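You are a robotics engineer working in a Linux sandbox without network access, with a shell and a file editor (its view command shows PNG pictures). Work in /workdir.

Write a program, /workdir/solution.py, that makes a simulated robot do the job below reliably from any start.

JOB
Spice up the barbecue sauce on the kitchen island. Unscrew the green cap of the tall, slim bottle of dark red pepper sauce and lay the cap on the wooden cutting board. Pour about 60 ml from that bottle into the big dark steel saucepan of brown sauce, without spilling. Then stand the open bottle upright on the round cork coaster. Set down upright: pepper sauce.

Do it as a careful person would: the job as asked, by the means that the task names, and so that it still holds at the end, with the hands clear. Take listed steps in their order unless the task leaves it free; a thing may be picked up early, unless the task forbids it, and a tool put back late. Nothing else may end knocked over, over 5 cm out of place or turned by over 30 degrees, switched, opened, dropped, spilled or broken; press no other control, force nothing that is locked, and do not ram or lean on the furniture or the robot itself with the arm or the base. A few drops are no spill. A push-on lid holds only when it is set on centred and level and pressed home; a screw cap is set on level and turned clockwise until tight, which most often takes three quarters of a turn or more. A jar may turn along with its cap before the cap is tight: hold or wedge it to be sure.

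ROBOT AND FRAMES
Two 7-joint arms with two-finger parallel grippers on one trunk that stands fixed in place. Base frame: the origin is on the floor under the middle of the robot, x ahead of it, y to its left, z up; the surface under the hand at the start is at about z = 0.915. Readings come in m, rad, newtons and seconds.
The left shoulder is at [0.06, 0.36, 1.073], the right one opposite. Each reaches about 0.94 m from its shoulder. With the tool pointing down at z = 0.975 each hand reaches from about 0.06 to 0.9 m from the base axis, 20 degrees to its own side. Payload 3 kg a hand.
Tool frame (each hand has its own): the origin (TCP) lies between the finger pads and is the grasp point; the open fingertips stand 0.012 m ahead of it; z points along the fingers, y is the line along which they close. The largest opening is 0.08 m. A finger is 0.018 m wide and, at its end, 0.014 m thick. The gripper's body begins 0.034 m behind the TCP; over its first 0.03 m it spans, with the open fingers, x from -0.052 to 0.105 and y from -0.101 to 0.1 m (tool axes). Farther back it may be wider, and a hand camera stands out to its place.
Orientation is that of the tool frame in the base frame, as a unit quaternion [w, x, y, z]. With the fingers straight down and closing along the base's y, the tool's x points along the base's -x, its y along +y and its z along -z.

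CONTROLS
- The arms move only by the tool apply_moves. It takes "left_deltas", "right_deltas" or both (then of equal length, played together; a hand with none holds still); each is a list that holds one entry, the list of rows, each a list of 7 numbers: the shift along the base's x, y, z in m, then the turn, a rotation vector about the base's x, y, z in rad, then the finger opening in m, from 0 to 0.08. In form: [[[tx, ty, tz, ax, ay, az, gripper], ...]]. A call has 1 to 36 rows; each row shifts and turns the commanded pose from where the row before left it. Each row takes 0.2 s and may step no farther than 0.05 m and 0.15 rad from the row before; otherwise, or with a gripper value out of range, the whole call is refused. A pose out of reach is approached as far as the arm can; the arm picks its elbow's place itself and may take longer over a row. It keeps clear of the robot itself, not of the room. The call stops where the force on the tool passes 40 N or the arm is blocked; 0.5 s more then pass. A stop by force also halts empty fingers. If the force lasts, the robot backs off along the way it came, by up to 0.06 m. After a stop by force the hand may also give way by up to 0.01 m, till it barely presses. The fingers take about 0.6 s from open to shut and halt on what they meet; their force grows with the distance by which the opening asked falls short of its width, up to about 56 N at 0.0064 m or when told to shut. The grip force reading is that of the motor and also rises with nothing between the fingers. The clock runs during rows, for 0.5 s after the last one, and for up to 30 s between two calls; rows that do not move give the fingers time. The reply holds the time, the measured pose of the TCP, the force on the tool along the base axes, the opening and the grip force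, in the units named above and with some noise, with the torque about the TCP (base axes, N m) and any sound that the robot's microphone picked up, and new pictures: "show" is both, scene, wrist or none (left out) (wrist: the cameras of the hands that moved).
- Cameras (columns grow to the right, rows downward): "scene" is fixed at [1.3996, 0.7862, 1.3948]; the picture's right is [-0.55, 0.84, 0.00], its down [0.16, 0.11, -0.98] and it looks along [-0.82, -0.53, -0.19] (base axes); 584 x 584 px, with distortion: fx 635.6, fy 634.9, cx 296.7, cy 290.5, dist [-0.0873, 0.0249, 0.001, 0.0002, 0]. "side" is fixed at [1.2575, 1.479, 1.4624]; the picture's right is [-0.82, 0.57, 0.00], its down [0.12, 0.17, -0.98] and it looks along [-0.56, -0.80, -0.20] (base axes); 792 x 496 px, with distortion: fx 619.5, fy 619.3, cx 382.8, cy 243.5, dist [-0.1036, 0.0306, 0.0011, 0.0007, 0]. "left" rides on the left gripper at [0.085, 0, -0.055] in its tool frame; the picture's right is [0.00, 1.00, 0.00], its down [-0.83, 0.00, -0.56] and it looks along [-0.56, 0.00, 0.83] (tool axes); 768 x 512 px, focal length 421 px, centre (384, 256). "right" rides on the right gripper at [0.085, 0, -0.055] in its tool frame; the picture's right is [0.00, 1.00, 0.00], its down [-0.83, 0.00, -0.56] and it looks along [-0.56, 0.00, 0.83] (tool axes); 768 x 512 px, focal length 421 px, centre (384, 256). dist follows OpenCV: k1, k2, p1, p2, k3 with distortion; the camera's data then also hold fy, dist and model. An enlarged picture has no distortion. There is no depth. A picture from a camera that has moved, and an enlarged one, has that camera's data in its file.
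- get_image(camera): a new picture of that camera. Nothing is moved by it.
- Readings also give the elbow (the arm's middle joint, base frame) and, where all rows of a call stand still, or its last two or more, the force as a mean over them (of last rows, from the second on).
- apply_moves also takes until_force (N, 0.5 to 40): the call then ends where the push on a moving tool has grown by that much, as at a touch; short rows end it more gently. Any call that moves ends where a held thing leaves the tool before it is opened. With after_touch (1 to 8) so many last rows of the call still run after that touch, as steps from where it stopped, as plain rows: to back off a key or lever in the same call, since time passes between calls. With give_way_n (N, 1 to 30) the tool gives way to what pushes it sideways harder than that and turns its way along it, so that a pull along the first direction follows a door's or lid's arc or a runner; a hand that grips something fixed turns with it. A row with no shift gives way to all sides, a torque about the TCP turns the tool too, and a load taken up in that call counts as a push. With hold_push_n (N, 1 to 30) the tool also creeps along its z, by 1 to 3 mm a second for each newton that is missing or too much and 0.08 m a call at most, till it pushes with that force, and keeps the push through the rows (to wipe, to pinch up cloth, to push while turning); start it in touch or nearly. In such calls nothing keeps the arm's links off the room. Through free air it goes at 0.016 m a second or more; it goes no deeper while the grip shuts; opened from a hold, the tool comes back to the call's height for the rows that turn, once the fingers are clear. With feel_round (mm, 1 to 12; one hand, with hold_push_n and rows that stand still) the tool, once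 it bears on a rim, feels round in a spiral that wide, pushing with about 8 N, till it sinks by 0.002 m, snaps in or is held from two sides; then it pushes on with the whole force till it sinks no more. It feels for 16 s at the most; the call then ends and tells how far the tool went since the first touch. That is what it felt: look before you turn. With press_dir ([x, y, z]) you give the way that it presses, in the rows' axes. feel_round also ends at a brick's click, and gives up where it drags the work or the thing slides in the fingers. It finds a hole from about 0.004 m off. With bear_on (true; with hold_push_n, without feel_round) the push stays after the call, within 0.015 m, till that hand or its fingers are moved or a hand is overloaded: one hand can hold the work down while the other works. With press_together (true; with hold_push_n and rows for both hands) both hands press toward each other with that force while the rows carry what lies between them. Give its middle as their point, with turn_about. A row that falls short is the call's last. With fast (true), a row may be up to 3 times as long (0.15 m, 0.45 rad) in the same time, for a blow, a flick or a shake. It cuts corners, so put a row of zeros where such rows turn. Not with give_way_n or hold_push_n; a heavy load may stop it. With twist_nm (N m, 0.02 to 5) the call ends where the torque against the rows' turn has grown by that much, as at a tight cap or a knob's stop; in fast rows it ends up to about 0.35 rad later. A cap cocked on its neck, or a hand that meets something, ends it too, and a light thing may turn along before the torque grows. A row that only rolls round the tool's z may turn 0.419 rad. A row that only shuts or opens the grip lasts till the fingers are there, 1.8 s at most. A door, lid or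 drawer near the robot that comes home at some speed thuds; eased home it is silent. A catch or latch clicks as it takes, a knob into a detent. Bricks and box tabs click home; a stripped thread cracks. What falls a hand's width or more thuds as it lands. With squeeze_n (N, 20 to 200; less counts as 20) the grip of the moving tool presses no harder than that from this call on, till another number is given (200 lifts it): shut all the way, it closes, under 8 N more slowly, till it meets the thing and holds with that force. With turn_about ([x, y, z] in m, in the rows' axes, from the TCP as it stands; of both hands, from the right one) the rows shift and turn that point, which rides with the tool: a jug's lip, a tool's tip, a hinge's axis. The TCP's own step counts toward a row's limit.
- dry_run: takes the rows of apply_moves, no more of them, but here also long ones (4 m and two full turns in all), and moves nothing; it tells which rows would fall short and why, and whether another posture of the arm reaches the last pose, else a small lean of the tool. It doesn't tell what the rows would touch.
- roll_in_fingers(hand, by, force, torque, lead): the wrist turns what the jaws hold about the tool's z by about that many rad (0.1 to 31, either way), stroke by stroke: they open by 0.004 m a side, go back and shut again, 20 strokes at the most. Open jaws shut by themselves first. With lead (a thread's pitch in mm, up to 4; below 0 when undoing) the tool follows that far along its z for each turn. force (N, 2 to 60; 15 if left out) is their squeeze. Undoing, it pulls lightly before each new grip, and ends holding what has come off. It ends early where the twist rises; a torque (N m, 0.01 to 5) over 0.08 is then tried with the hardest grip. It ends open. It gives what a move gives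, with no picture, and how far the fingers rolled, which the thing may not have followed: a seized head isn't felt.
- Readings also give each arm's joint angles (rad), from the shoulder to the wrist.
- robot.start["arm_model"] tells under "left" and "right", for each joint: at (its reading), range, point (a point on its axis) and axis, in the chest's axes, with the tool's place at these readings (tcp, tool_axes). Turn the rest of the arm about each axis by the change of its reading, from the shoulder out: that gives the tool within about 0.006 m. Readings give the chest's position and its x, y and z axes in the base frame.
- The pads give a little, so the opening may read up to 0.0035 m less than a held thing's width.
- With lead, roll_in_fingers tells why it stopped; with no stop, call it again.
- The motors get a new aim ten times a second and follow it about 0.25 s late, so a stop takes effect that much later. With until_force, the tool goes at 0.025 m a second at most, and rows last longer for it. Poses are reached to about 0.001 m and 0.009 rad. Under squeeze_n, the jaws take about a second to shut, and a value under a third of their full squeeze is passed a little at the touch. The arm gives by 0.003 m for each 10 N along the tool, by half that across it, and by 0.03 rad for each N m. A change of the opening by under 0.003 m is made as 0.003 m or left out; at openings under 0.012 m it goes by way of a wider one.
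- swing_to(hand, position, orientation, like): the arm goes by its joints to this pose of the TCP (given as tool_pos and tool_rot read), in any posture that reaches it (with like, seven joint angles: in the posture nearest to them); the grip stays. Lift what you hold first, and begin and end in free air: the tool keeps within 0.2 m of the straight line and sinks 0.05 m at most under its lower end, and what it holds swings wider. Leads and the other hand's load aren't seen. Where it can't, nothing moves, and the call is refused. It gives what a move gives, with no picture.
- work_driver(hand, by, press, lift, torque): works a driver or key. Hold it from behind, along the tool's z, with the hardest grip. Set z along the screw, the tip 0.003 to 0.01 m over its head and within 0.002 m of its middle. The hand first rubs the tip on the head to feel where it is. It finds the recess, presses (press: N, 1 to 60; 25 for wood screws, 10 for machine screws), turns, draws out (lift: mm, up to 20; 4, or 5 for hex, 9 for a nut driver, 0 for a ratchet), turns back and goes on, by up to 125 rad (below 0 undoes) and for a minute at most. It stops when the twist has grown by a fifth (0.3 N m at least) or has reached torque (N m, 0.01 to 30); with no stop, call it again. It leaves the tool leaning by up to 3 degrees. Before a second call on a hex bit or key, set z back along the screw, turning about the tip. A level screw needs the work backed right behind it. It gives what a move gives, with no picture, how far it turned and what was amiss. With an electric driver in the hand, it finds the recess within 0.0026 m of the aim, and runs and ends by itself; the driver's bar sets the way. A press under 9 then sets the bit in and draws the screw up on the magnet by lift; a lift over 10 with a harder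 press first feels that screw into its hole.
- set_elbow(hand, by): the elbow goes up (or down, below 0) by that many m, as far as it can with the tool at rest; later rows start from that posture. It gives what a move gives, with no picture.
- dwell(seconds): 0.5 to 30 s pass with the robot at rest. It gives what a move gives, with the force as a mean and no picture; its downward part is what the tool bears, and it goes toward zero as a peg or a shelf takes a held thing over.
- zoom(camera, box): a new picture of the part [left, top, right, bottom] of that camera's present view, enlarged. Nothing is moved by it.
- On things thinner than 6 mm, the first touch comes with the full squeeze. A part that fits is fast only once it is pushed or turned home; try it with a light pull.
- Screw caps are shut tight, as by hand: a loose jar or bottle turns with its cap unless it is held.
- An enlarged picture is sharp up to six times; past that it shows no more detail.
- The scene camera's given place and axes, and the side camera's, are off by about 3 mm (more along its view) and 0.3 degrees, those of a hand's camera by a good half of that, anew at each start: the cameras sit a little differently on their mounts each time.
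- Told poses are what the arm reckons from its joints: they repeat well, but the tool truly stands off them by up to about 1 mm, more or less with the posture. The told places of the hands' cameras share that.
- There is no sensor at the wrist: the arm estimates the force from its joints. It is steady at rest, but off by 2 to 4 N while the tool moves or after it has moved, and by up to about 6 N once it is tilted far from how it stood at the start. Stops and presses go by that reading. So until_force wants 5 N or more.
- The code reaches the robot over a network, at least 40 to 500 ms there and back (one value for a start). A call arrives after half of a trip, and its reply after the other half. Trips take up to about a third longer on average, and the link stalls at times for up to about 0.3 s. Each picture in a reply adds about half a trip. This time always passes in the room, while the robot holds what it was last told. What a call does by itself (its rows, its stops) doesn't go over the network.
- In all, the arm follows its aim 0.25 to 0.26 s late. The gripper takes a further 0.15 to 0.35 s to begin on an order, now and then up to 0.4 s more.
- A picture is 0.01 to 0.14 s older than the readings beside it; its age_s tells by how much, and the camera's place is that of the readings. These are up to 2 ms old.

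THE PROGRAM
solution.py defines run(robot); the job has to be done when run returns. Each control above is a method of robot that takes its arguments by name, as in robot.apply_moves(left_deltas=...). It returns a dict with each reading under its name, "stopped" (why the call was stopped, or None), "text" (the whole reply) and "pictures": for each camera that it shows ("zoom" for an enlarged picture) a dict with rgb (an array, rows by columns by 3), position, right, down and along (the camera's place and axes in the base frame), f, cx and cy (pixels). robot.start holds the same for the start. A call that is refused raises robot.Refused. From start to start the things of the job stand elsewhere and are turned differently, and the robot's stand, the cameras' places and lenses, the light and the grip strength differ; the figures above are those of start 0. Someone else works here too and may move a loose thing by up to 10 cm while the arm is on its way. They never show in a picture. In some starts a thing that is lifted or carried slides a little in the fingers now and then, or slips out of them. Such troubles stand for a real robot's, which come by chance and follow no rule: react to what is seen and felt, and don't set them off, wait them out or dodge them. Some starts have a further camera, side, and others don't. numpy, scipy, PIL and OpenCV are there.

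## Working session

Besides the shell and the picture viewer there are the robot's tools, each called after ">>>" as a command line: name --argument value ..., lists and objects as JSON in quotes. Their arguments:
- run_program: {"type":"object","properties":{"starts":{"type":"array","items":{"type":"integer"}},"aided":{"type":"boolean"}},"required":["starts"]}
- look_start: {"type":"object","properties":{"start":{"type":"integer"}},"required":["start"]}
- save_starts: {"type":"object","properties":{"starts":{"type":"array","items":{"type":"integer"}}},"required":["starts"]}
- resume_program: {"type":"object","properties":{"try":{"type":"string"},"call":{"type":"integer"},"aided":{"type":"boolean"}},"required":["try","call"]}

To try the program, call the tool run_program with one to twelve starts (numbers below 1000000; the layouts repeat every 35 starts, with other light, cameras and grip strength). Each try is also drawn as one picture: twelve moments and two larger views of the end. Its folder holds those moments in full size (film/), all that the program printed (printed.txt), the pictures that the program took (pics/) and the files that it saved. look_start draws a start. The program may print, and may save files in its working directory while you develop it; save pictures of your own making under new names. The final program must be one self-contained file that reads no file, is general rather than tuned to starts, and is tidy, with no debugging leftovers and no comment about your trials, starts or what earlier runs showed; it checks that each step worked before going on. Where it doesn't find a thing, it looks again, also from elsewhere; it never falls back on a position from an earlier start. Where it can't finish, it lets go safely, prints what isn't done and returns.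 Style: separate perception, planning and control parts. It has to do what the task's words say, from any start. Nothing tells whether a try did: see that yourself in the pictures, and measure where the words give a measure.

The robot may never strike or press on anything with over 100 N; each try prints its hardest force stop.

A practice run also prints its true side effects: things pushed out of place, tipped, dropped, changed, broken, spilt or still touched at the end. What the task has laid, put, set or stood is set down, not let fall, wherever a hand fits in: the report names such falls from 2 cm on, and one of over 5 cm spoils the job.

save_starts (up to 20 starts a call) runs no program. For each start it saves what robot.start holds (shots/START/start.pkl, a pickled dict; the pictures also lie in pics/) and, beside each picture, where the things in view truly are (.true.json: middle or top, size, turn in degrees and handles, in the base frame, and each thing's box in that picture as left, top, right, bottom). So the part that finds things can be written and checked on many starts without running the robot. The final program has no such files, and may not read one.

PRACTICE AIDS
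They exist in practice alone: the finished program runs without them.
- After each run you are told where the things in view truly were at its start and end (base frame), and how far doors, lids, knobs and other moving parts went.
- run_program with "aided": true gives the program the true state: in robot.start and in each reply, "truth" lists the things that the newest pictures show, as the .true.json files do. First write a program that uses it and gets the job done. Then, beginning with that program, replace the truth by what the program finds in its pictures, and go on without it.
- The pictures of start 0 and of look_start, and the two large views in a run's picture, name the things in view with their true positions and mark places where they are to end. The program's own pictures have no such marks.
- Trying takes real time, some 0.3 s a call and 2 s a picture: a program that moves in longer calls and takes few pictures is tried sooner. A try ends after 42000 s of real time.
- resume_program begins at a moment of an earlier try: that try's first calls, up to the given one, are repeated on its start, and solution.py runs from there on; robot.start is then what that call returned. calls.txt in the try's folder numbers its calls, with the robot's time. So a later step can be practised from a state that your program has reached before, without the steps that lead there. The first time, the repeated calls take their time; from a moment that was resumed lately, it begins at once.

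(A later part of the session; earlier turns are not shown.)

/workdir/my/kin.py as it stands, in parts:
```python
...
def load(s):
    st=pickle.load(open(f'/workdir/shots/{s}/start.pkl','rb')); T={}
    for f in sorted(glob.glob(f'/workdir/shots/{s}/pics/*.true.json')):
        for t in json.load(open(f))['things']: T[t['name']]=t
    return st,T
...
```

```bash
cd /workdir; cat runs/009_start22/log.txt | cut -c1-175 | sed 's/ F\[.*\] w/ w/'; cat > my/dview.py <<'E'
import sys,pickle,cv2,numpy as np
out,cols,w=sys.argv[1],int(sys.argv[2]),int(sys.argv[3]); ims=[]
for f in sys.argv[4:]:
    im=pickle.load(open(f,'rb'))['pic']['rgb'][...,::-1]; im=cv2.resize(im,(w,w*2//3),interpolation=cv2.INTER_AREA)
    cv2.putText(im,f.replace('runs/','').replace('.pkl',''),(3,14),0,0.45,(0,255,0),1); ims.append(im)
while len(ims)%cols: ims.append(ims[0]*0)
cv2.imwrite(out,np.vstack([np.hstack(ims[i:i+cols]) for i in range(0,len(ims),cols)]))
E
python3 my/dview.py my/t.png 5 390 runs/009_start22/d_*.pkl
```

```text
   1.6 go l p[0.3993, 0.2803, 1.4003] q[0.15, -0.22, 0.03, 1.4, 0.08, 2.31, 0.22] w0.0799 g0.0 
   4.0 go r p[0.3295, -0.1205, 1.4002] q[0.21, -0.25, 0.29, 1.43, 0.29, 2.25, 0.63] w0.0799 g0.1 
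   pic surveyR [0.241, -0.035, 1.041] 0 [0.241, -0.035, 1.156] [0.258, -0.242, 0.919] [0.353, 0.283, 1.011]
   pic surveyL [0.241, -0.035, 1.041] 0 [0.241, -0.035, 1.156] [0.258, -0.242, 0.919] [0.353, 0.283, 1.011]
   9.9 go l p[0.4708, 0.2006, 1.2998] q[0.01, -0.19, -0.15, 2.13, 1.36, 2.01, 1.16] w0.0799 g0.1 
  12.0 go r p[0.2406, -0.0357, 1.2503] q[0.3, -0.7, 0.52, 2.15, 0.32, 1.62, 0.72] w0.0799 g0.1 
   pic hover [0.241, -0.035, 1.041] 0 [0.241, -0.035, 1.156] [0.258, -0.242, 0.919] [0.353, 0.283, 1.011]
  13.1 go r p[0.241, -0.0352, 1.1944] q[0.32, -0.72, 0.54, 2.31, 0.35, 1.49, 0.71] w0.0799 g0.1 
   pic near [0.241, -0.035, 1.041] 0 [0.241, -0.035, 1.156] [0.258, -0.242, 0.919] [0.353, 0.283, 1.011]
  15.6 go r p[0.2413, -0.0357, 1.1532] q[0.33, -0.73, 0.57, 2.41, 0.38, 1.39, 0.7] w0.0799 g0.0 
  17.4 grip r p[0.2413, -0.0355, 1.1534] q[0.33, -0.73, 0.57, 2.41, 0.38, 1.39, 0.7] w0.0346 g47.0 
   pic capheld [0.241, -0.035, 1.042] 0 [0.241, -0.035, 1.157] [0.258, -0.242, 0.919] [0.353, 0.283, 1.011]
  19.6 go r p[0.2414, -0.0359, 1.2799] q[0.3, -0.66, 0.5, 2.06, 0.3, 1.69, 0.74] w0.0346 g46.8 
   pic capheld [0.241, -0.036, 1.168] 0 [0.241, -0.036, 1.283] [0.258, -0.242, 0.919] [0.353, 0.283, 1.011]
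  23.1 go r p[0.3807, -0.0499, 1.4001] q[0.19, -0.21, 0.47, 1.4, 0.1, 1.92, 0.69] w0.0346 g47.2 
   pic capheld [0.381, -0.05, 1.288] 0 [0.38, -0.05, 1.403] [0.258, -0.242, 0.919] [0.353, 0.283, 1.011]
  25.2 go l p[0.4016, 0.0057, 1.2611] q[0.22, -0.31, 0.14, 2.34, 1.61, 1.59, 1.11] w0.0799 g0.0 
   pic pre [0.38, -0.05, 1.288] 0 [0.38, -0.05, 1.403] [0.258, -0.242, 0.919] [0.353, 0.283, 1.011]
  28.3 go l p[0.3818, -0.0482, 1.2615] q[0.28, -0.3, 0.22, 2.33, 1.69, 1.47, 1.11] w0.0799 g0.0 
   pic open [0.38, -0.05, 1.288] 0 [0.38, -0.05, 1.403] [0.258, -0.242, 0.919] [0.353, 0.283, 1.011]
  30.1 grip l p[0.3819, -0.048, 1.2616] q[0.28, -0.3, 0.22, 2.33, 1.69, 1.47, 1.11] w0.0572 g47.2 
   pic level [0.381, -0.05, 1.288] 0 [0.38, -0.05, 1.403] [0.258, -0.242, 0.919] [0.353, 0.283, 1.011]
['fingers rolled: -7.156', 'strokes: 3', 'stopped: it has come off its thread and is still held']
  53.9 roll r p[0.3811, -0.0496, 1.4088] q[0.56, -0.17, 0.18, 1.36, 0.03, 1.94, -3.27] w0.0346 g37.9 it has come off its thread and is still held
  55.9 go r p[0.3806, -0.0491, 1.4436] q[0.56, -0.08, 0.19, 1.14, 0.01, 2.06, -3.26] w0.0346 g46.6 
   pic capoff [0.381, -0.05, 1.288] 0 [0.381, -0.049, 1.446] [0.258, -0.242, 0.919] [0.353, 0.283, 1.011]
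  62.2 go l p[0.5604, 0.4495, 1.2706] q[-0.19, -0.04, -0.43, 2.03, 1.41, 1.88, 1.13] w0.0572 g47.5 
   pic level [0.561, 0.447, 1.297] 0 [0.381, -0.049, 1.446] [0.258, -0.242, 0.919] [0.353, 0.283, 1.011]
  70.7 go r p[0.3796, -0.0496, 1.3996] q[0.34, -0.19, 0.35, 1.4, 0.07, 1.92, -0.35] w0.0346 g47.2 
  72.7 go r p[0.3273, 0.1255, 1.3299] q[0.63, 0.3, 0.6, 1.01, -0.16, 2.05, 0.11] w0.0346 g47.1 
   pic board [0.561, 0.448, 1.297] 0 [0.327, 0.127, 1.332] [0.258, -0.242, 0.919] [0.353, 0.283, 1.011]
  75.0 go r p[0.3274, 0.1257, 1.1] q[0.5, 0.0, 0.56, 1.99, -0.0, 1.15, 0.01] w0.0346 g47.0 
   pic spot [0.561, 0.447, 1.297] 0 [0.327, 0.126, 1.103] [0.258, -0.242, 0.919] [0.353, 0.283, 1.011]
  76.8 go r p[0.3272, 0.1249, 0.9753] q[0.52, 0.16, 0.56, 2.16, -0.11, 0.85, 0.09] w0.0346 g46.8 
  78.8 go r p[0.3277, 0.125, 0.9497] q[0.53, 0.21, 0.55, 2.18, -0.15, 0.8, 0.12] w0.0346 g47.2 stopped in row 2 (right hand): the force on the tool changed b
  80.0 grip r p[0.3278, 0.1251, 0.9496] q[0.53, 0.21, 0.55, 2.18, -0.15, 0.8, 0.12] w0.0596 g0.0 
  83.5 go r p[0.3284, 0.1239, 1.3301] q[0.62, 0.28, 0.6, 1.03, -0.15, 2.04, 0.11] w0.0596 g0.1 
   pic board2 [0.561, 0.447, 1.296] 0 [0.328, 0.125, 0.952] [0.258, -0.242, 0.919] [0.353, 0.283, 1.011]
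  85.4 go r p[0.3596, -0.0504, 1.3302] q[0.4, -0.58, 0.24, 2.05, 0.28, 1.34, -0.44] w0.0596 g0.0 
  87.3 go l p[0.5999, 0.3421, 1.2403] q[-0.08, -0.06, -0.29, 2.13, 1.51, 1.65, 1.08] w0.0572 g46.8 
   pic level [0.6, 0.34, 1.266] 0 [0.328, 0.125, 0.952] [0.258, -0.242, 0.919] [0.353, 0.283, 1.011]
   pic panview [0.6, 0.34, 1.266] 0 [0.328, 0.125, 0.952] [0.258, -0.242, 0.919] [0.353, 0.283, 1.011]
  94.1 go l p[0.6002, 0.3431, 1.1373] q[-0.09, 0.09, -0.3, 2.2, 1.52, 1.68, -0.48] w0.0572 g47.0 
  95.5 tilt83.5 l p[0.6004, 0.3427, 1.135] q[-0.09, 0.09, -0.29, 2.2, 1.52, 1.68, -0.6] w0.0572 g46.6 
tilt 83.34170784247583
 103.2 go l p[0.6002, 0.3425, 1.2397] q[-0.09, -0.06, -0.28, 2.13, 1.52, 1.66, 1.07] w0.0572 g46.5 
   pic level [0.601, 0.34, 1.266] 0 [0.328, 0.125, 0.952] [0.258, -0.242, 0.919] [0.353, 0.283, 1.011]
 109.7 go l p[0.5999, 0.343, 1.1376] q[-0.1, 0.09, -0.28, 2.2, 1.52, 1.68, -0.48] w0.0572 g46.6 
 111.3 tilt85.5 l p[0.5999, 0.3424, 1.1348] q[-0.1, 0.09, -0.28, 2.2, 1.52, 1.68, -0.64] w0.0572 g47.1 
tilt 85.28220692245131
 118.9 go l p[0.6005, 0.3427, 1.2398] q[-0.1, -0.06, -0.27, 2.12, 1.51, 1.66, 1.07] w0.0572 g46.6 
   pic level [0.601, 0.34, 1.266] 0 [0.328, 0.125, 0.952] [0.258, -0.242, 0.919] [0.353, 0.283, 1.011]
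 124.2 go r p[0.3803, -0.0502, 1.4503] q[0.19, -0.06, 0.53, 1.1, 0.04, 2.09, 0.75] w0.0596 g0.1 
 125.4 grip r p[0.3808, -0.0499, 1.4499] q[0.19, -0.06, 0.53, 1.1, 0.04, 2.09, 0.75] w0.0796 g0.1 
 130.8 go l p[0.383, -0.047, 1.2608] q[0.3, -0.3, 0.2, 2.33, 1.7, 1.47, 1.1] w0.0572 g47.5 
   pic level [0.382, -0.049, 1.287] 0 [0.328, 0.125, 0.952] [0.258, -0.242, 0.919] [0.353, 0.283, 1.011]
   pic neck [0.382, -0.05, 1.287] 0 [0.328, 0.125, 0.952] [0.258, -0.242, 0.919] [0.353, 0.283, 1.011]
 131.9 go r p[0.3819, -0.05, 1.4397] q[0.18, -0.09, 0.52, 1.17, 0.05, 2.05, 0.74] w0.0796 g0.0 
 134.2 go r p[0.3824, -0.0505, 1.3992] q[0.17, -0.21, 0.48, 1.4, 0.1, 1.92, 0.69] w0.0796 g0.1 
 135.6 grip r p[0.3825, -0.0503, 1.3993] q[0.17, -0.21, 0.48, 1.4, 0.1, 1.92, 0.69] w0.0281 g47.2 
   pic neckheld [0.382, -0.05, 1.287] 0 [0.328, 0.125, 0.952] [0.258, -0.242, 0.919] [0.353, 0.283, 1.011]
 136.9 grip l p[0.3828, -0.0478, 1.2611] q[0.3, -0.3, 0.2, 2.33, 1.69, 1.46, 1.1] w0.0799 g0.0 
 138.5 go l p[0.4337, 0.0917, 1.2601] q[0.16, -0.28, -0.03, 2.32, 1.47, 1.76, 1.1] w0.0799 g0.0 
 141.9 go r p[0.2578, -0.1823, 1.3992] q[0.01, -0.76, 0.31, 1.81, 0.24, 2.06, 1.26] w0.0281 g47.1 
   pic coasterhigh [0.261, -0.186, 1.287] 3 [0.328, 0.125, 0.952] [0.258, -0.242, 0.919] [0.353, 0.283, 1.011]
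 145.2 go r p[0.2584, -0.2417, 1.1894] q[0.06, -1.12, 0.26, 2.59, 0.24, 1.66, 1.1] w0.0281 g47.1 
   pic coasterlow [0.261, -0.245, 1.077] 3 [0.328, 0.125, 0.952] [0.258, -0.242, 0.919] [0.353, 0.283, 1.011]
 146.3 go r p[0.2584, -0.2419, 1.1794] q[0.07, -1.13, 0.27, 2.62, 0.25, 1.64, 1.1] w0.0281 g47.0 
 148.0 go r p[0.2586, -0.2418, 1.1628] q[0.07, -1.15, 0.28, 2.66, 0.26, 1.61, 1.1] w0.0281 g47.1 stopped in row 2 (right hand): the force on the tool change
 150.2 grip r p[0.2581, -0.2421, 1.1611] q[0.07, -1.15, 0.28, 2.67, 0.26, 1.61, 1.11] w0.0799 g0.1 
 151.6 go r p[0.2572, -0.2426, 1.2683] q[0.04, -1.03, 0.23, 2.34, 0.21, 1.82, 1.12] w0.0799 g0.0 
   pic final [0.265, -0.251, 1.05] 0 [0.328, 0.125, 0.952] [0.258, -0.242, 0.919] [0.353, 0.283, 1.011]
```

View /workdir/my/t.png

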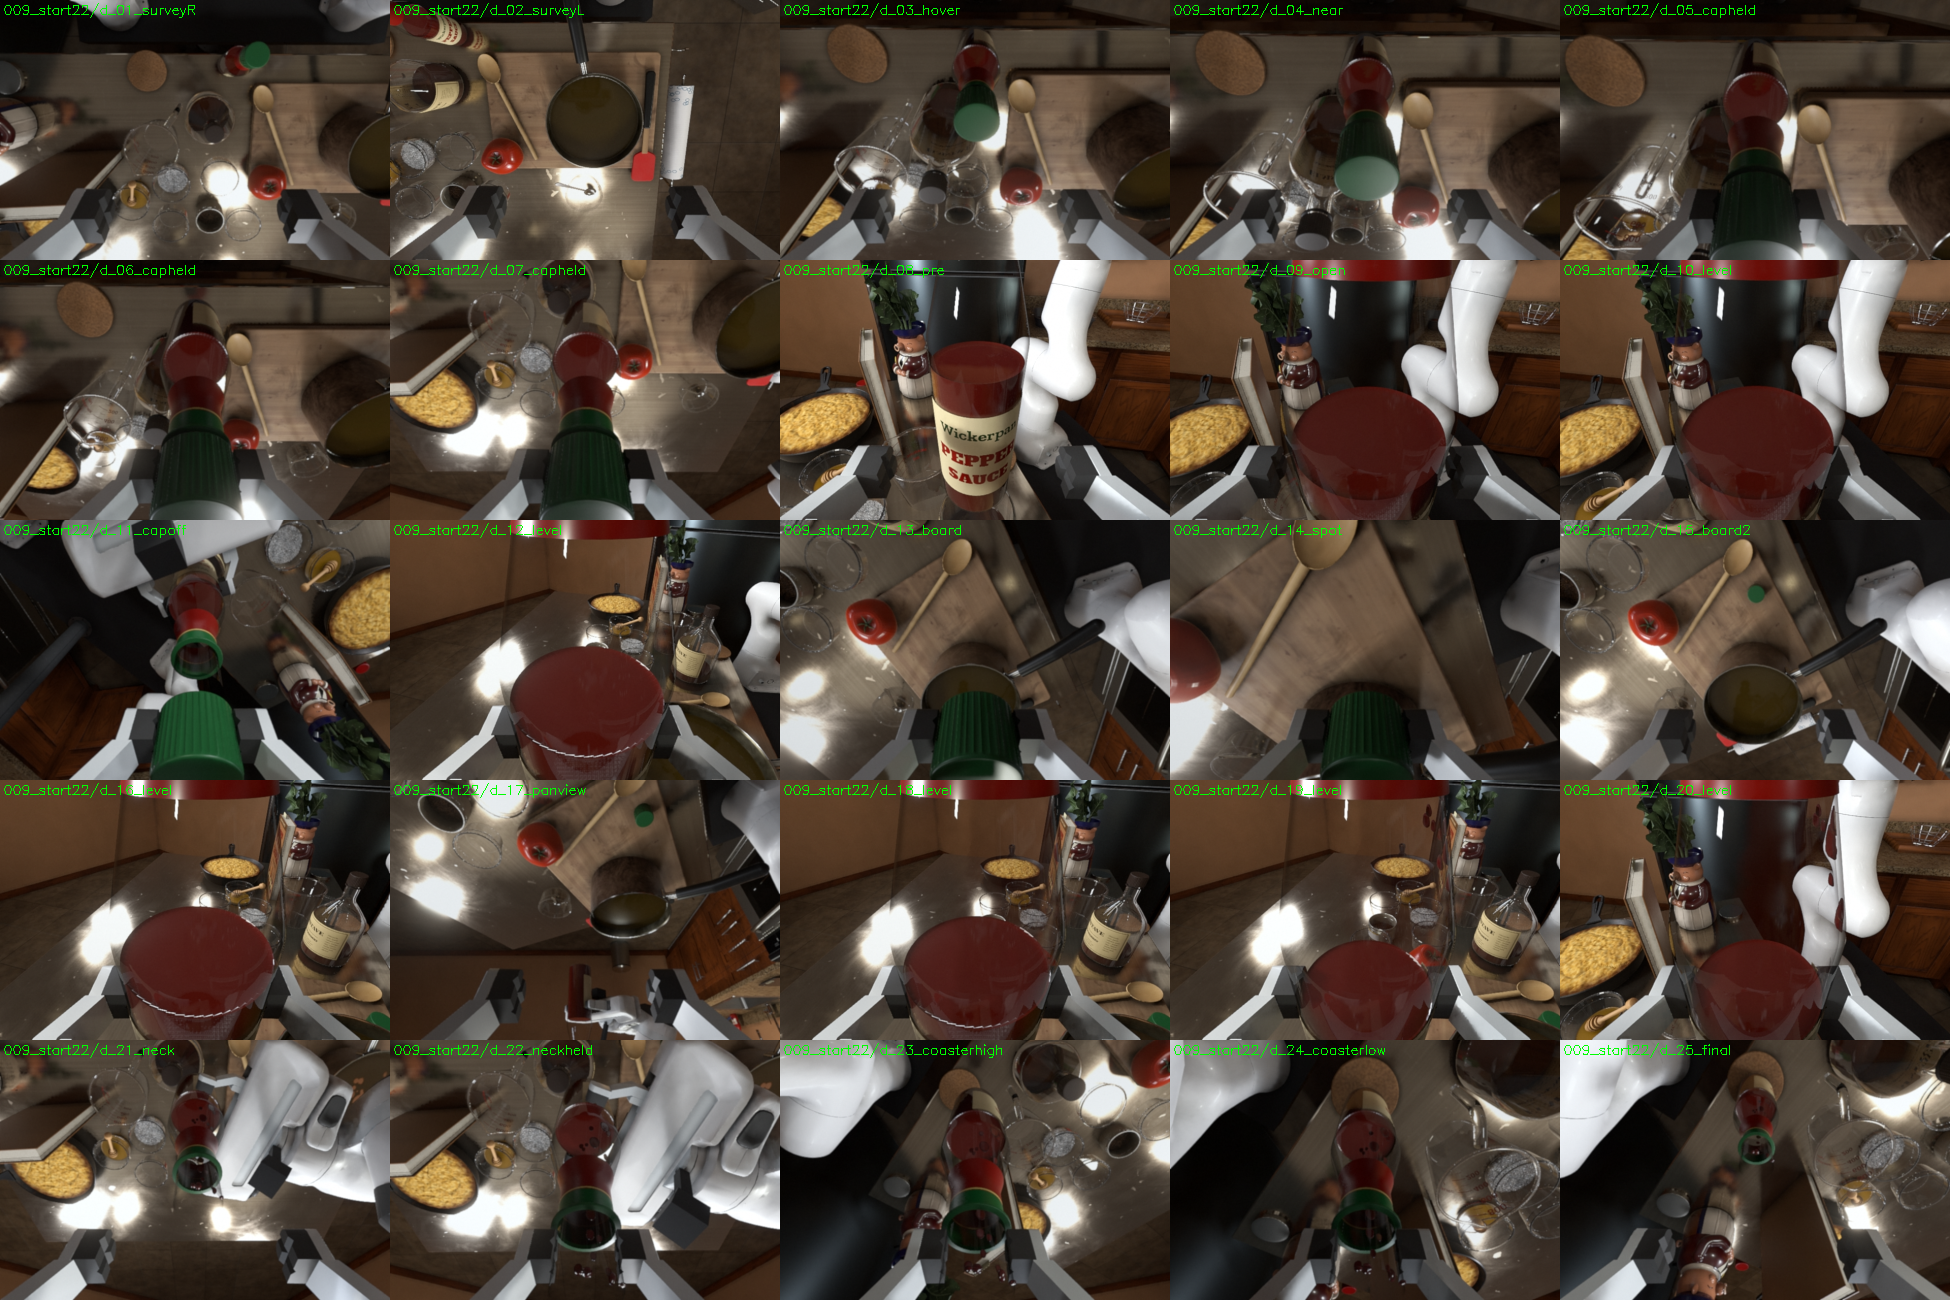

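```bash
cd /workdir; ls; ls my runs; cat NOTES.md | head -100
```

```text
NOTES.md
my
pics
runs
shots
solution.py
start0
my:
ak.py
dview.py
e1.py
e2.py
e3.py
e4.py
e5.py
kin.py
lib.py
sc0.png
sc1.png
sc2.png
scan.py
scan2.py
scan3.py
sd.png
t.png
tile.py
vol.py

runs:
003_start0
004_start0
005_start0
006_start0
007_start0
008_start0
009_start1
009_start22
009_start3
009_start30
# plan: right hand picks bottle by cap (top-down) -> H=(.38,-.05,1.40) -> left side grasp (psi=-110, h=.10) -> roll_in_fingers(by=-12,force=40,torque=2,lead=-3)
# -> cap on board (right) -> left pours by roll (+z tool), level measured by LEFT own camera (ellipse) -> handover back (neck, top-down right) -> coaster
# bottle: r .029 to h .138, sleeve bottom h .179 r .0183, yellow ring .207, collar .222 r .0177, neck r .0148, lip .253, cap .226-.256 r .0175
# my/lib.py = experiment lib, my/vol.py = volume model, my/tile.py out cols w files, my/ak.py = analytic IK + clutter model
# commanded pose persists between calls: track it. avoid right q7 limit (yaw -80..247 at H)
```

```bash
cd /workdir; cat my/lib.py; echo ------; cat my/e5.py; echo -----; cat my/vol.py; echo ----; cat my/dview.py
```

```text
import numpy as np, cv2, json, pickle
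from scipy.spatial.transform import Rotation as Rot
np.set_printoptions(precision=4,suppress=True,linewidth=200)
def Rz(a): return Rot.from_rotvec([0,0,a]).as_matrix()
def Ry(a): return Rot.from_rotvec([0,a,0]).as_matrix()
def down(yaw,pitch=0): return Rz(np.radians(yaw))@Ry(np.pi+np.radians(pitch))
def side(psi): return Rz(np.radians(psi))@Ry(np.pi/2)@Rz(np.pi)
def log(*a):
    with open('log.txt','a') as f: print(*a,file=f)
class Rig:
    def __init__(s,robot):
        s.r=robot; s.st=dict(robot.start); s.w={h:(0.08 if s.st[h+'_width']>0.07 else 0.) for h in('left','right')}
        s.cmd={h:s.pose(h) for h in s.w}; s.T={}; s.see(robot.start); s.n=0
    def see(s,r):
        for t in r.get('truth',[]):
            n=t['name']
            if n=='lid': n='cap' if t['size'][2]==.03 else 'lid'
            s.T[n]=t
    def call(s,name,**k):
        r=getattr(s.r,name)(**k); s.st.update(r); s.see(r); return r
    def pose(s,h):
        w,x,y,z=s.st[h+'_tool_rot']; return np.array(s.st[h+'_tool_pos']),Rot.from_quat([x,y,z,w]).as_matrix()
    def rep(s,t,h):
        st=s.st; log(f"{st['time_s']:6.1f} {t} {h[0]} p{st[h+'_tool_pos']} q{np.round(st[h+'_joint angles'],2).tolist()} F{st[h+'_ft_force']} w{st[h+'_width']} g{st[h+'_finger_force']} {st['stopped'] or ''}", *[l for l in st['text'].split('\n') if 'sound' in l or 'heard' in l or 'micro' in l])
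    def rows(s,h,way,v=0.03,om=0.12):
        p,R=s.cmd[h]; out=[]
        for p1,R1 in way:
            p1=p if p1 is None else np.array(p1,float); R1=R if R1 is None else R1
            rv=Rot.from_matrix(R1@R.T).as_rotvec(); n=max(1,int(np.ceil(max(np.linalg.norm(p1-p)/v,np.linalg.norm(rv)/om))))
            out+=[[*((p1-p)/n).tolist(),*(rv/n).tolist(),s.w[h]]]*n; p,R=p1,R1
        s.cmd[h]=p,R
        return out
    def go(s,h,*way,v=0.03,om=0.12,t='go',**k):
        rows=s.rows(h,way,v,om)
        for i in range(0,len(rows),36):
            r=s.call('apply_moves',**{h+'_deltas':[rows[i:i+36]]},**k)
            if r['stopped']: s.cmd[h]=s.pose(h); break
        s.rep(t,h); return r
    def grip(s,h,w,**k):
        s.w[h]=w; r=s.call('apply_moves',**{h+'_deltas':[[[0,0,0,0,0,0,w]]]},**k); s.rep('grip',h); return r
    def at(s,n): return np.array(s.T[n]['centre'])
    def pic(s,c,tag='x'):
        r=s.r.get_image(camera=c); s.see(r); p=r['pictures'][c]; s.n+=1
        pickle.dump(dict(pic=p,T=dict(s.T),seen=[t['name'] for t in r.get('truth',[])],pose={h:s.pose(h) for h in s.w}),open(f'd_{s.n:02d}_{tag}.pkl','wb'))
        b=s.T.get('pepper sauce bottle',{}); log('   pic',tag,b.get('centre'),b.get('tilt'),s.T.get('cap',{}).get('centre'),s.T.get('cork coaster',{}).get('centre'),s.T.get('steel saucepan',{}).get('centre')); return p
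    def pan(s):
        t=s.T['steel saucepan']; a=np.radians(t['yaw']); return np.r_[np.array(t['centre'][:2])-.0835*np.array([np.cos(a),np.sin(a)]),0]
------
def run(robot):
    g=Rig(robot); H=np.array([.38,-.05,1.40]); SR=np.array([.06,-.36,0]); SL=np.array([.06,.36,0]); Z=np.array([0,0,1.])
    g.go('left',([.40,.28,1.40],down(0,20))); g.go('right',([.33,-.12,1.40],down(0,20))); g.pic('right','surveyR'); g.pic('left','surveyL')
    g.go('left',([.46,.28,1.36],down(70,0)),([.47,.20,1.30],side(-110)))
    for i in range(3):
        b=g.at('cap'); g.go('right',([b[0],b[1],1.25],down(0))); g.pic('right','hover')
        if np.linalg.norm(g.at('cap')-b)<.003: break
    g.go('right',([b[0],b[1],1.195],down(0))); g.pic('right','near')
    g.go('right',([b[0],b[1],1.153],down(0)),until_force=8); g.grip('right',0); g.pic('right','capheld')
    g.go('right',([b[0],b[1],1.28],None),v=.02); g.pic('right','capheld')
    u=b*[1,1,0]-SR; top=SR+u*min(1,.5/np.linalg.norm(u))+1.40*Z
    g.go('right',(top,None),(H,None),v=.02); g.pic('right','capheld')
    if g.st['right_width']<.03: return
    R=side(-110); G=g.at('pepper sauce bottle')-Z*.0265
    g.go('left',(G-R[:,2]*.06,R)); g.pic('left','pre')
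    g.go('left',(G-R[:,2]*.002,R),until_force=8); g.pic('left','open'); g.grip('left',0); g.pic('left','level')
    r=g.call('roll_in_fingers',hand='right',by=-12,force=40,torque=2,lead=-3); log(r['text'].split('\n')[-3:]); g.cmd['right']=g.pose('right'); g.rep('roll','right')
    p,_=g.cmd['right']; g.go('right',(p+Z*.035,None),until_force=10); g.pic('right','capoff')
    g.go('left',(G-R[:,2]*.12,None),([.56,.45,1.27],side(-75)),v=.02); g.call('dwell',seconds=2); g.pic('left','level')
    yaw=np.degrees(np.arctan2(.31,.32)-g.st['right_joint angles'][6]); y0=np.degrees(np.arctan2(-g.cmd['right'][1][1,0],-g.cmd['right'][1][0,0])); y0+=360*round((yaw-y0)/360)
    g.go('right',(H,down((y0+60)/2)),(H,down(60)))
    pan=g.pan(); spot=g.at('wooden cutting board')*[1,1,0]+[-.11,-.125,0]; u=spot-SR; far=np.linalg.norm(u)
    look=SR+u*min(1,.56/far)+1.33*Z; g.go('right',(look,down(60,10))); g.pic('right','board')
    tilt=-np.degrees(max(0,far-.765)/.207); Rc=Rot.from_rotvec(np.radians(tilt)*np.cross(Z,u/far)).as_matrix()@down(60)
    g.go('right',(spot+1.1*Z,Rc)); g.pic('right','spot'); g.go('right',(spot+.975*Z,Rc)); g.go('right',(spot+.94*Z,Rc),until_force=5)
    g.grip('right',.06); g.go('right',(spot+1.1*Z,Rc),(look,down(60,10))); g.pic('right','board2')
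    pan=g.pan()
    for psi in range(-75,-20,5):
        R0=side(psi); d=-Rz(np.radians(psi))[:,1]
        if np.linalg.norm(pan-d*.17-.207*R0[:,2]-SL)<.70: break
    def pose(th): return pan-d*.17+[0,0,np.interp(th,[0,50,78],[1.24,1.19,1.135])],R0@Rz(np.radians(th))
    g.go('right',([.36,-.05,1.33],down(60,-20)))
    g.go('left',pose(0),v=.02); g.call('dwell',seconds=2); g.pic('left','level'); g.pic('right','panview')
    for th,T in((83.5,3),(85.5,3)):
        g.go('left',*[pose(t) for t in(25,50,70,77)],v=.02,om=.1); g.go('left',pose(th),om=.03,t=f'tilt{th}'); g.call('dwell',seconds=T); log('tilt',np.degrees(np.arccos(g.pose('left')[1][2,0])))
        g.go('left',*[pose(t) for t in(70,50,25,0)],v=.02,om=.1); g.call('dwell',seconds=2); g.pic('left','level')
    g.go('right',(H+Z*.05,down(0))); g.grip('right',.08)
    g.go('left',(G-R[:,2]*.15,R),(G-R[:,2]*.002,R),v=.02); g.pic('left','level'); g.pic('right','neck')
    n=g.at('pepper sauce bottle')+Z*(.239-.1265); g.go('right',(n*[1,1,0]+Z*1.44,None)); g.go('right',(n,None),until_force=8); g.grip('right',0); g.pic('right','neckheld')
    g.grip('left',.08); g.go('left',(G-R[:,2]*.15,R))
    c=g.at('cork coaster'); yaw=np.interp(np.linalg.norm(c[:2]-SR[:2]),[.22,.3],[-55,-30])
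    g.go('right',([c[0],c[1]+.06,1.40],down(yaw)),v=.02); g.pic('right','coasterhigh'); c=g.at('cork coaster')
    g.go('right',([c[0],c[1],1.36],None),([c[0],c[1],1.19],None),v=.02); g.pic('right','coasterlow'); c=g.at('cork coaster')
    g.go('right',([c[0],c[1],1.18],None),v=.01); g.go('right',([c[0],c[1],1.15],None),until_force=5); g.grip('right',.08)
    g.go('right',([c[0],c[1],1.27],None)); g.pic('right','final')
-----
import numpy as np
PH=np.array([0.002,0.138,0.146,0.160,0.179,0.190,0.196,0.253]); PR=np.array([29.1,29.1,27.9,24.2,18.3,15.4,14.8,14.8])/1e3
def held(th,wall=.0018,head=0):
    h=np.linspace(PH[0],PH[-1],500); r=np.interp(h,PH,PR)-wall; t=np.radians(th)
    s=np.clip(((PH[-1]-h)*np.cos(t)-r[-1]*np.sin(t)+head)/np.sin(t)/r,-1,1)
    return np.trapezoid(r*r*(np.arcsin(s)+s*np.sqrt(1-s*s)+np.pi/2),h)*1e6
def upright(l,wall=.0018):
    h=np.linspace(PH[0],l,500); return np.trapezoid(np.pi*(np.interp(h,PH,PR)-wall)**2,h)*1e6
if __name__=='__main__':
    print([(l,round(upright(l/1e3))) for l in range(90,200,10)])
    print([(t,round(held(t))) for t in [60,65,70]+list(range(72,92,2))])
----
import sys,pickle,cv2,numpy as np
out,cols,w=sys.argv[1],int(sys.argv[2]),int(sys.argv[3]); ims=[]
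for f in sys.argv[4:]:
    im=pickle.load(open(f,'rb'))['pic']['rgb'][...,::-1]; im=cv2.resize(im,(w,w*2//3),interpolation=cv2.INTER_AREA)
    cv2.putText(im,f.replace('runs/','').replace('.pkl',''),(3,14),0,0.45,(0,255,0),1); ims.append(im)
while len(ims)%cols: ims.append(ims[0]*0)
cv2.imwrite(out,np.vstack([np.hstack(ims[i:i+cols]) for i in range(0,len(ims),cols)]))
```

```bash
cd /workdir; ls runs/009_start1; cat runs/009_start22/log.txt; python my/dview.py my/t.png 4 480 runs/009_start1/d_*.pkl
```

```text
calls.txt
d_01_surveyR.pkl
d_02_surveyL.pkl
d_03_hover.pkl
d_04_near.pkl
d_05_capheld.pkl
d_06_capheld.pkl
d_07_capheld.pkl
d_08_pre.pkl
d_09_open.pkl
d_10_level.pkl
d_11_capoff.pkl
d_12_level.pkl
d_13_board.pkl
d_14_spot.pkl
d_15_board2.pkl
d_16_level.pkl
d_17_panview.pkl
d_18_level.pkl
d_19_level.pkl
d_20_level.pkl
d_21_neck.pkl
d_22_neckheld.pkl
d_23_coasterhigh.pkl
d_24_coasterlow.pkl
d_25_final.pkl
film
film.png
log.txt
pics
printed.txt
solution.py
   1.6 go l p[0.3993, 0.2803, 1.4003] q[0.15, -0.22, 0.03, 1.4, 0.08, 2.31, 0.22] F[-0.2, 0.1, -0.1] w0.0799 g0.0 
   4.0 go r p[0.3295, -0.1205, 1.4002] q[0.21, -0.25, 0.29, 1.43, 0.29, 2.25, 0.63] F[-1.6, -1.0, -0.8] w0.0799 g0.1 
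   pic surveyR [0.241, -0.035, 1.041] 0 [0.241, -0.035, 1.156] [0.258, -0.242, 0.919] [0.353, 0.283, 1.011]
   pic surveyL [0.241, -0.035, 1.041] 0 [0.241, -0.035, 1.156] [0.258, -0.242, 0.919] [0.353, 0.283, 1.011]
   9.9 go l p[0.4708, 0.2006, 1.2998] q[0.01, -0.19, -0.15, 2.13, 1.36, 2.01, 1.16] F[-0.3, 0.5, 0.3] w0.0799 g0.1 
  12.0 go r p[0.2406, -0.0357, 1.2503] q[0.3, -0.7, 0.52, 2.15, 0.32, 1.62, 0.72] F[0.3, 0.1, -0.8] w0.0799 g0.1 
   pic hover [0.241, -0.035, 1.041] 0 [0.241, -0.035, 1.156] [0.258, -0.242, 0.919] [0.353, 0.283, 1.011]
  13.1 go r p[0.241, -0.0352, 1.1944] q[0.32, -0.72, 0.54, 2.31, 0.35, 1.49, 0.71] F[-1.0, -0.3, -0.1] w0.0799 g0.1 
   pic near [0.241, -0.035, 1.041] 0 [0.241, -0.035, 1.156] [0.258, -0.242, 0.919] [0.353, 0.283, 1.011]
  15.6 go r p[0.2413, -0.0357, 1.1532] q[0.33, -0.73, 0.57, 2.41, 0.38, 1.39, 0.7] F[0.5, -1.5, 0.5] w0.0799 g0.0 
  17.4 grip r p[0.2413, -0.0355, 1.1534] q[0.33, -0.73, 0.57, 2.41, 0.38, 1.39, 0.7] F[0.6, -1.2, 0.6] w0.0346 g47.0 
   pic capheld [0.241, -0.035, 1.042] 0 [0.241, -0.035, 1.157] [0.258, -0.242, 0.919] [0.353, 0.283, 1.011]
  19.6 go r p[0.2414, -0.0359, 1.2799] q[0.3, -0.66, 0.5, 2.06, 0.3, 1.69, 0.74] F[-0.6, -0.2, -6.0] w0.0346 g46.8 
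   pic capheld [0.241, -0.036, 1.168] 0 [0.241, -0.036, 1.283] [0.258, -0.242, 0.919] [0.353, 0.283, 1.011]
  23.1 go r p[0.3807, -0.0499, 1.4001] q[0.19, -0.21, 0.47, 1.4, 0.1, 1.92, 0.69] F[-0.5, 0.7, -6.1] w0.0346 g47.2 
   pic capheld [0.381, -0.05, 1.288] 0 [0.38, -0.05, 1.403] [0.258, -0.242, 0.919] [0.353, 0.283, 1.011]
  25.2 go l p[0.4016, 0.0057, 1.2611] q[0.22, -0.31, 0.14, 2.34, 1.61, 1.59, 1.11] F[-0.2, 0.5, -1.0] w0.0799 g0.0 
   pic pre [0.38, -0.05, 1.288] 0 [0.38, -0.05, 1.403] [0.258, -0.242, 0.919] [0.353, 0.283, 1.011]
  28.3 go l p[0.3818, -0.0482, 1.2615] q[0.28, -0.3, 0.22, 2.33, 1.69, 1.47, 1.11] F[-0.4, 0.0, 0.0] w0.0799 g0.0 
   pic open [0.38, -0.05, 1.288] 0 [0.38, -0.05, 1.403] [0.258, -0.242, 0.919] [0.353, 0.283, 1.011]
  30.1 grip l p[0.3819, -0.048, 1.2616] q[0.28, -0.3, 0.22, 2.33, 1.69, 1.47, 1.11] F[-1.4, -0.7, 0.5] w0.0572 g47.2 
   pic level [0.381, -0.05, 1.288] 0 [0.38, -0.05, 1.403] [0.258, -0.242, 0.919] [0.353, 0.283, 1.011]
['fingers rolled: -7.156', 'strokes: 3', 'stopped: it has come off its thread and is still held']
  53.9 roll r p[0.3811, -0.0496, 1.4088] q[0.56, -0.17, 0.18, 1.36, 0.03, 1.94, -3.27] F[0.8, 0.2, -0.6] w0.0346 g37.9 it has come off its thread and is still held
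  55.9 go r p[0.3806, -0.0491, 1.4436] q[0.56, -0.08, 0.19, 1.14, 0.01, 2.06, -3.26] F[0.8, -1.1, -1.1] w0.0346 g46.6 
   pic capoff [0.381, -0.05, 1.288] 0 [0.381, -0.049, 1.446] [0.258, -0.242, 0.919] [0.353, 0.283, 1.011]
  62.2 go l p[0.5604, 0.4495, 1.2706] q[-0.19, -0.04, -0.43, 2.03, 1.41, 1.88, 1.13] F[1.4, 0.2, -6.5] w0.0572 g47.5 
   pic level [0.561, 0.447, 1.297] 0 [0.381, -0.049, 1.446] [0.258, -0.242, 0.919] [0.353, 0.283, 1.011]
  70.7 go r p[0.3796, -0.0496, 1.3996] q[0.34, -0.19, 0.35, 1.4, 0.07, 1.92, -0.35] F[-0.3, -0.5, -1.4] w0.0346 g47.2 
  72.7 go r p[0.3273, 0.1255, 1.3299] q[0.63, 0.3, 0.6, 1.01, -0.16, 2.05, 0.11] F[-0.8, -1.0, 0.3] w0.0346 g47.1 
   pic board [0.561, 0.448, 1.297] 0 [0.327, 0.127, 1.332] [0.258, -0.242, 0.919] [0.353, 0.283, 1.011]
  75.0 go r p[0.3274, 0.1257, 1.1] q[0.5, 0.0, 0.56, 1.99, -0.0, 1.15, 0.01] F[-0.2, -0.7, 0.6] w0.0346 g47.0 
   pic spot [0.561, 0.447, 1.297] 0 [0.327, 0.126, 1.103] [0.258, -0.242, 0.919] [0.353, 0.283, 1.011]
  76.8 go r p[0.3272, 0.1249, 0.9753] q[0.52, 0.16, 0.56, 2.16, -0.11, 0.85, 0.09] F[-0.2, -0.8, 0.1] w0.0346 g46.8 
  78.8 go r p[0.3277, 0.125, 0.9497] q[0.53, 0.21, 0.55, 2.18, -0.15, 0.8, 0.12] F[0.2, -1.0, 0.6] w0.0346 g47.2 stopped in row 2 (right hand): the force on the tool changed by as much as was asked; the commanded pose now lies on the row's line, as far along as the tool got
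  80.0 grip r p[0.3278, 0.1251, 0.9496] q[0.53, 0.21, 0.55, 2.18, -0.15, 0.8, 0.12] F[-0.2, -1.1, 0.2] w0.0596 g0.0 
  83.5 go r p[0.3284, 0.1239, 1.3301] q[0.62, 0.28, 0.6, 1.03, -0.15, 2.04, 0.11] F[-0.8, 0.0, -0.8] w0.0596 g0.1 
   pic board2 [0.561, 0.447, 1.296] 0 [0.328, 0.125, 0.952] [0.258, -0.242, 0.919] [0.353, 0.283, 1.011]
  85.4 go r p[0.3596, -0.0504, 1.3302] q[0.4, -0.58, 0.24, 2.05, 0.28, 1.34, -0.44] F[1.2, -0.1, 0.2] w0.0596 g0.0 
  87.3 go l p[0.5999, 0.3421, 1.2403] q[-0.08, -0.06, -0.29, 2.13, 1.51, 1.65, 1.08] F[0.5, -1.8, -4.6] w0.0572 g46.8 
   pic level [0.6, 0.34, 1.266] 0 [0.328, 0.125, 0.952] [0.258, -0.242, 0.919] [0.353, 0.283, 1.011]
   pic panview [0.6, 0.34, 1.266] 0 [0.328, 0.125, 0.952] [0.258, -0.242, 0.919] [0.353, 0.283, 1.011]
  94.1 go l p[0.6002, 0.3431, 1.1373] q[-0.09, 0.09, -0.3, 2.2, 1.52, 1.68, -0.48] F[1.1, -1.1, -5.2] w0.0572 g47.0 
  95.5 tilt83.5 l p[0.6004, 0.3427, 1.135] q[-0.09, 0.09, -0.29, 2.2, 1.52, 1.68, -0.6] F[0.6, -1.5, -4.3] w0.0572 g46.6 
tilt 83.34170784247583
 103.2 go l p[0.6002, 0.3425, 1.2397] q[-0.09, -0.06, -0.28, 2.13, 1.52, 1.66, 1.07] F[2.4, -0.2, -5.4] w0.0572 g46.5 
   pic level [0.601, 0.34, 1.266] 0 [0.328, 0.125, 0.952] [0.258, -0.242, 0.919] [0.353, 0.283, 1.011]
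 109.7 go l p[0.5999, 0.343, 1.1376] q[-0.1, 0.09, -0.28, 2.2, 1.52, 1.68, -0.48] F[1.5, -2.0, -4.1] w0.0572 g46.6 
 111.3 tilt85.5 l p[0.5999, 0.3424, 1.1348] q[-0.1, 0.09, -0.28, 2.2, 1.52, 1.68, -0.64] F[0.6, -2.0, -3.9] w0.0572 g47.1 
tilt 85.28220692245131
 118.9 go l p[0.6005, 0.3427, 1.2398] q[-0.1, -0.06, -0.27, 2.12, 1.51, 1.66, 1.07] F[1.1, -1.2, -3.7] w0.0572 g46.6 
   pic level [0.601, 0.34, 1.266] 0 [0.328, 0.125, 0.952] [0.258, -0.242, 0.919] [0.353, 0.283, 1.011]
 124.2 go r p[0.3803, -0.0502, 1.4503] q[0.19, -0.06, 0.53, 1.1, 0.04, 2.09, 0.75] F[0.1, -0.7, 0.1] w0.0596 g0.1 
 125.4 grip r p[0.3808, -0.0499, 1.4499] q[0.19, -0.06, 0.53, 1.1, 0.04, 2.09, 0.75] F[0.0, -0.5, 0.0] w0.0796 g0.1 
 130.8 go l p[0.383, -0.047, 1.2608] q[0.3, -0.3, 0.2, 2.33, 1.7, 1.47, 1.1] F[1.5, 0.6, -4.4] w0.0572 g47.5 
   pic level [0.382, -0.049, 1.287] 0 [0.328, 0.125, 0.952] [0.258, -0.242, 0.919] [0.353, 0.283, 1.011]
   pic neck [0.382, -0.05, 1.287] 0 [0.328, 0.125, 0.952] [0.258, -0.242, 0.919] [0.353, 0.283, 1.011]
 131.9 go r p[0.3819, -0.05, 1.4397] q[0.18, -0.09, 0.52, 1.17, 0.05, 2.05, 0.74] F[0.9, -0.1, -0.7] w0.0796 g0.0 
 134.2 go r p[0.3824, -0.0505, 1.3992] q[0.17, -0.21, 0.48, 1.4, 0.1, 1.92, 0.69] F[0.0, 0.3, -1.3] w0.0796 g0.1 
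 135.6 grip r p[0.3825, -0.0503, 1.3993] q[0.17, -0.21, 0.48, 1.4, 0.1, 1.92, 0.69] F[-0.5, 1.2, -1.1] w0.0281 g47.2 
   pic neckheld [0.382, -0.05, 1.287] 0 [0.328, 0.125, 0.952] [0.258, -0.242, 0.919] [0.353, 0.283, 1.011]
 136.9 grip l p[0.3828, -0.0478, 1.2611] q[0.3, -0.3, 0.2, 2.33, 1.69, 1.46, 1.1] F[-1.1, -0.6, 1.3] w0.0799 g0.0 
 138.5 go l p[0.4337, 0.0917, 1.2601] q[0.16, -0.28, -0.03, 2.32, 1.47, 1.76, 1.1] F[-0.6, -1.9, 0.3] w0.0799 g0.0 
 141.9 go r p[0.2578, -0.1823, 1.3992] q[0.01, -0.76, 0.31, 1.81, 0.24, 2.06, 1.26] F[-0.7, -1.3, -0.9] w0.0281 g47.1 
   pic coasterhigh [0.261, -0.186, 1.287] 3 [0.328, 0.125, 0.952] [0.258, -0.242, 0.919] [0.353, 0.283, 1.011]
 145.2 go r p[0.2584, -0.2417, 1.1894] q[0.06, -1.12, 0.26, 2.59, 0.24, 1.66, 1.1] F[-0.2, -0.8, 1.3] w0.0281 g47.1 
   pic coasterlow [0.261, -0.245, 1.077] 3 [0.328, 0.125, 0.952] [0.258, -0.242, 0.919] [0.353, 0.283, 1.011]
 146.3 go r p[0.2584, -0.2419, 1.1794] q[0.07, -1.13, 0.27, 2.62, 0.25, 1.64, 1.1] F[0.6, -1.6, 0.6] w0.0281 g47.0 
 148.0 go r p[0.2586, -0.2418, 1.1628] q[0.07, -1.15, 0.28, 2.66, 0.26, 1.61, 1.1] F[-0.1, -1.1, 0.0] w0.0281 g47.1 stopped in row 2 (right hand): the force on the tool changed by as much as was asked; the commanded pose now lies on the row's line, as far along as the tool got
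 150.2 grip r p[0.2581, -0.2421, 1.1611] q[0.07, -1.15, 0.28, 2.67, 0.26, 1.61, 1.11] F[-0.6, 0.6, -0.3] w0.0799 g0.1 
 151.6 go r p[0.2572, -0.2426, 1.2683] q[0.04, -1.03, 0.23, 2.34, 0.21, 1.82, 1.12] F[-0.5, 0.3, -1.3] w0.0799 g0.0 
   pic final [0.265, -0.251, 1.05] 0 [0.328, 0.125, 0.952] [0.258, -0.242, 0.919] [0.353, 0.283, 1.011]
```

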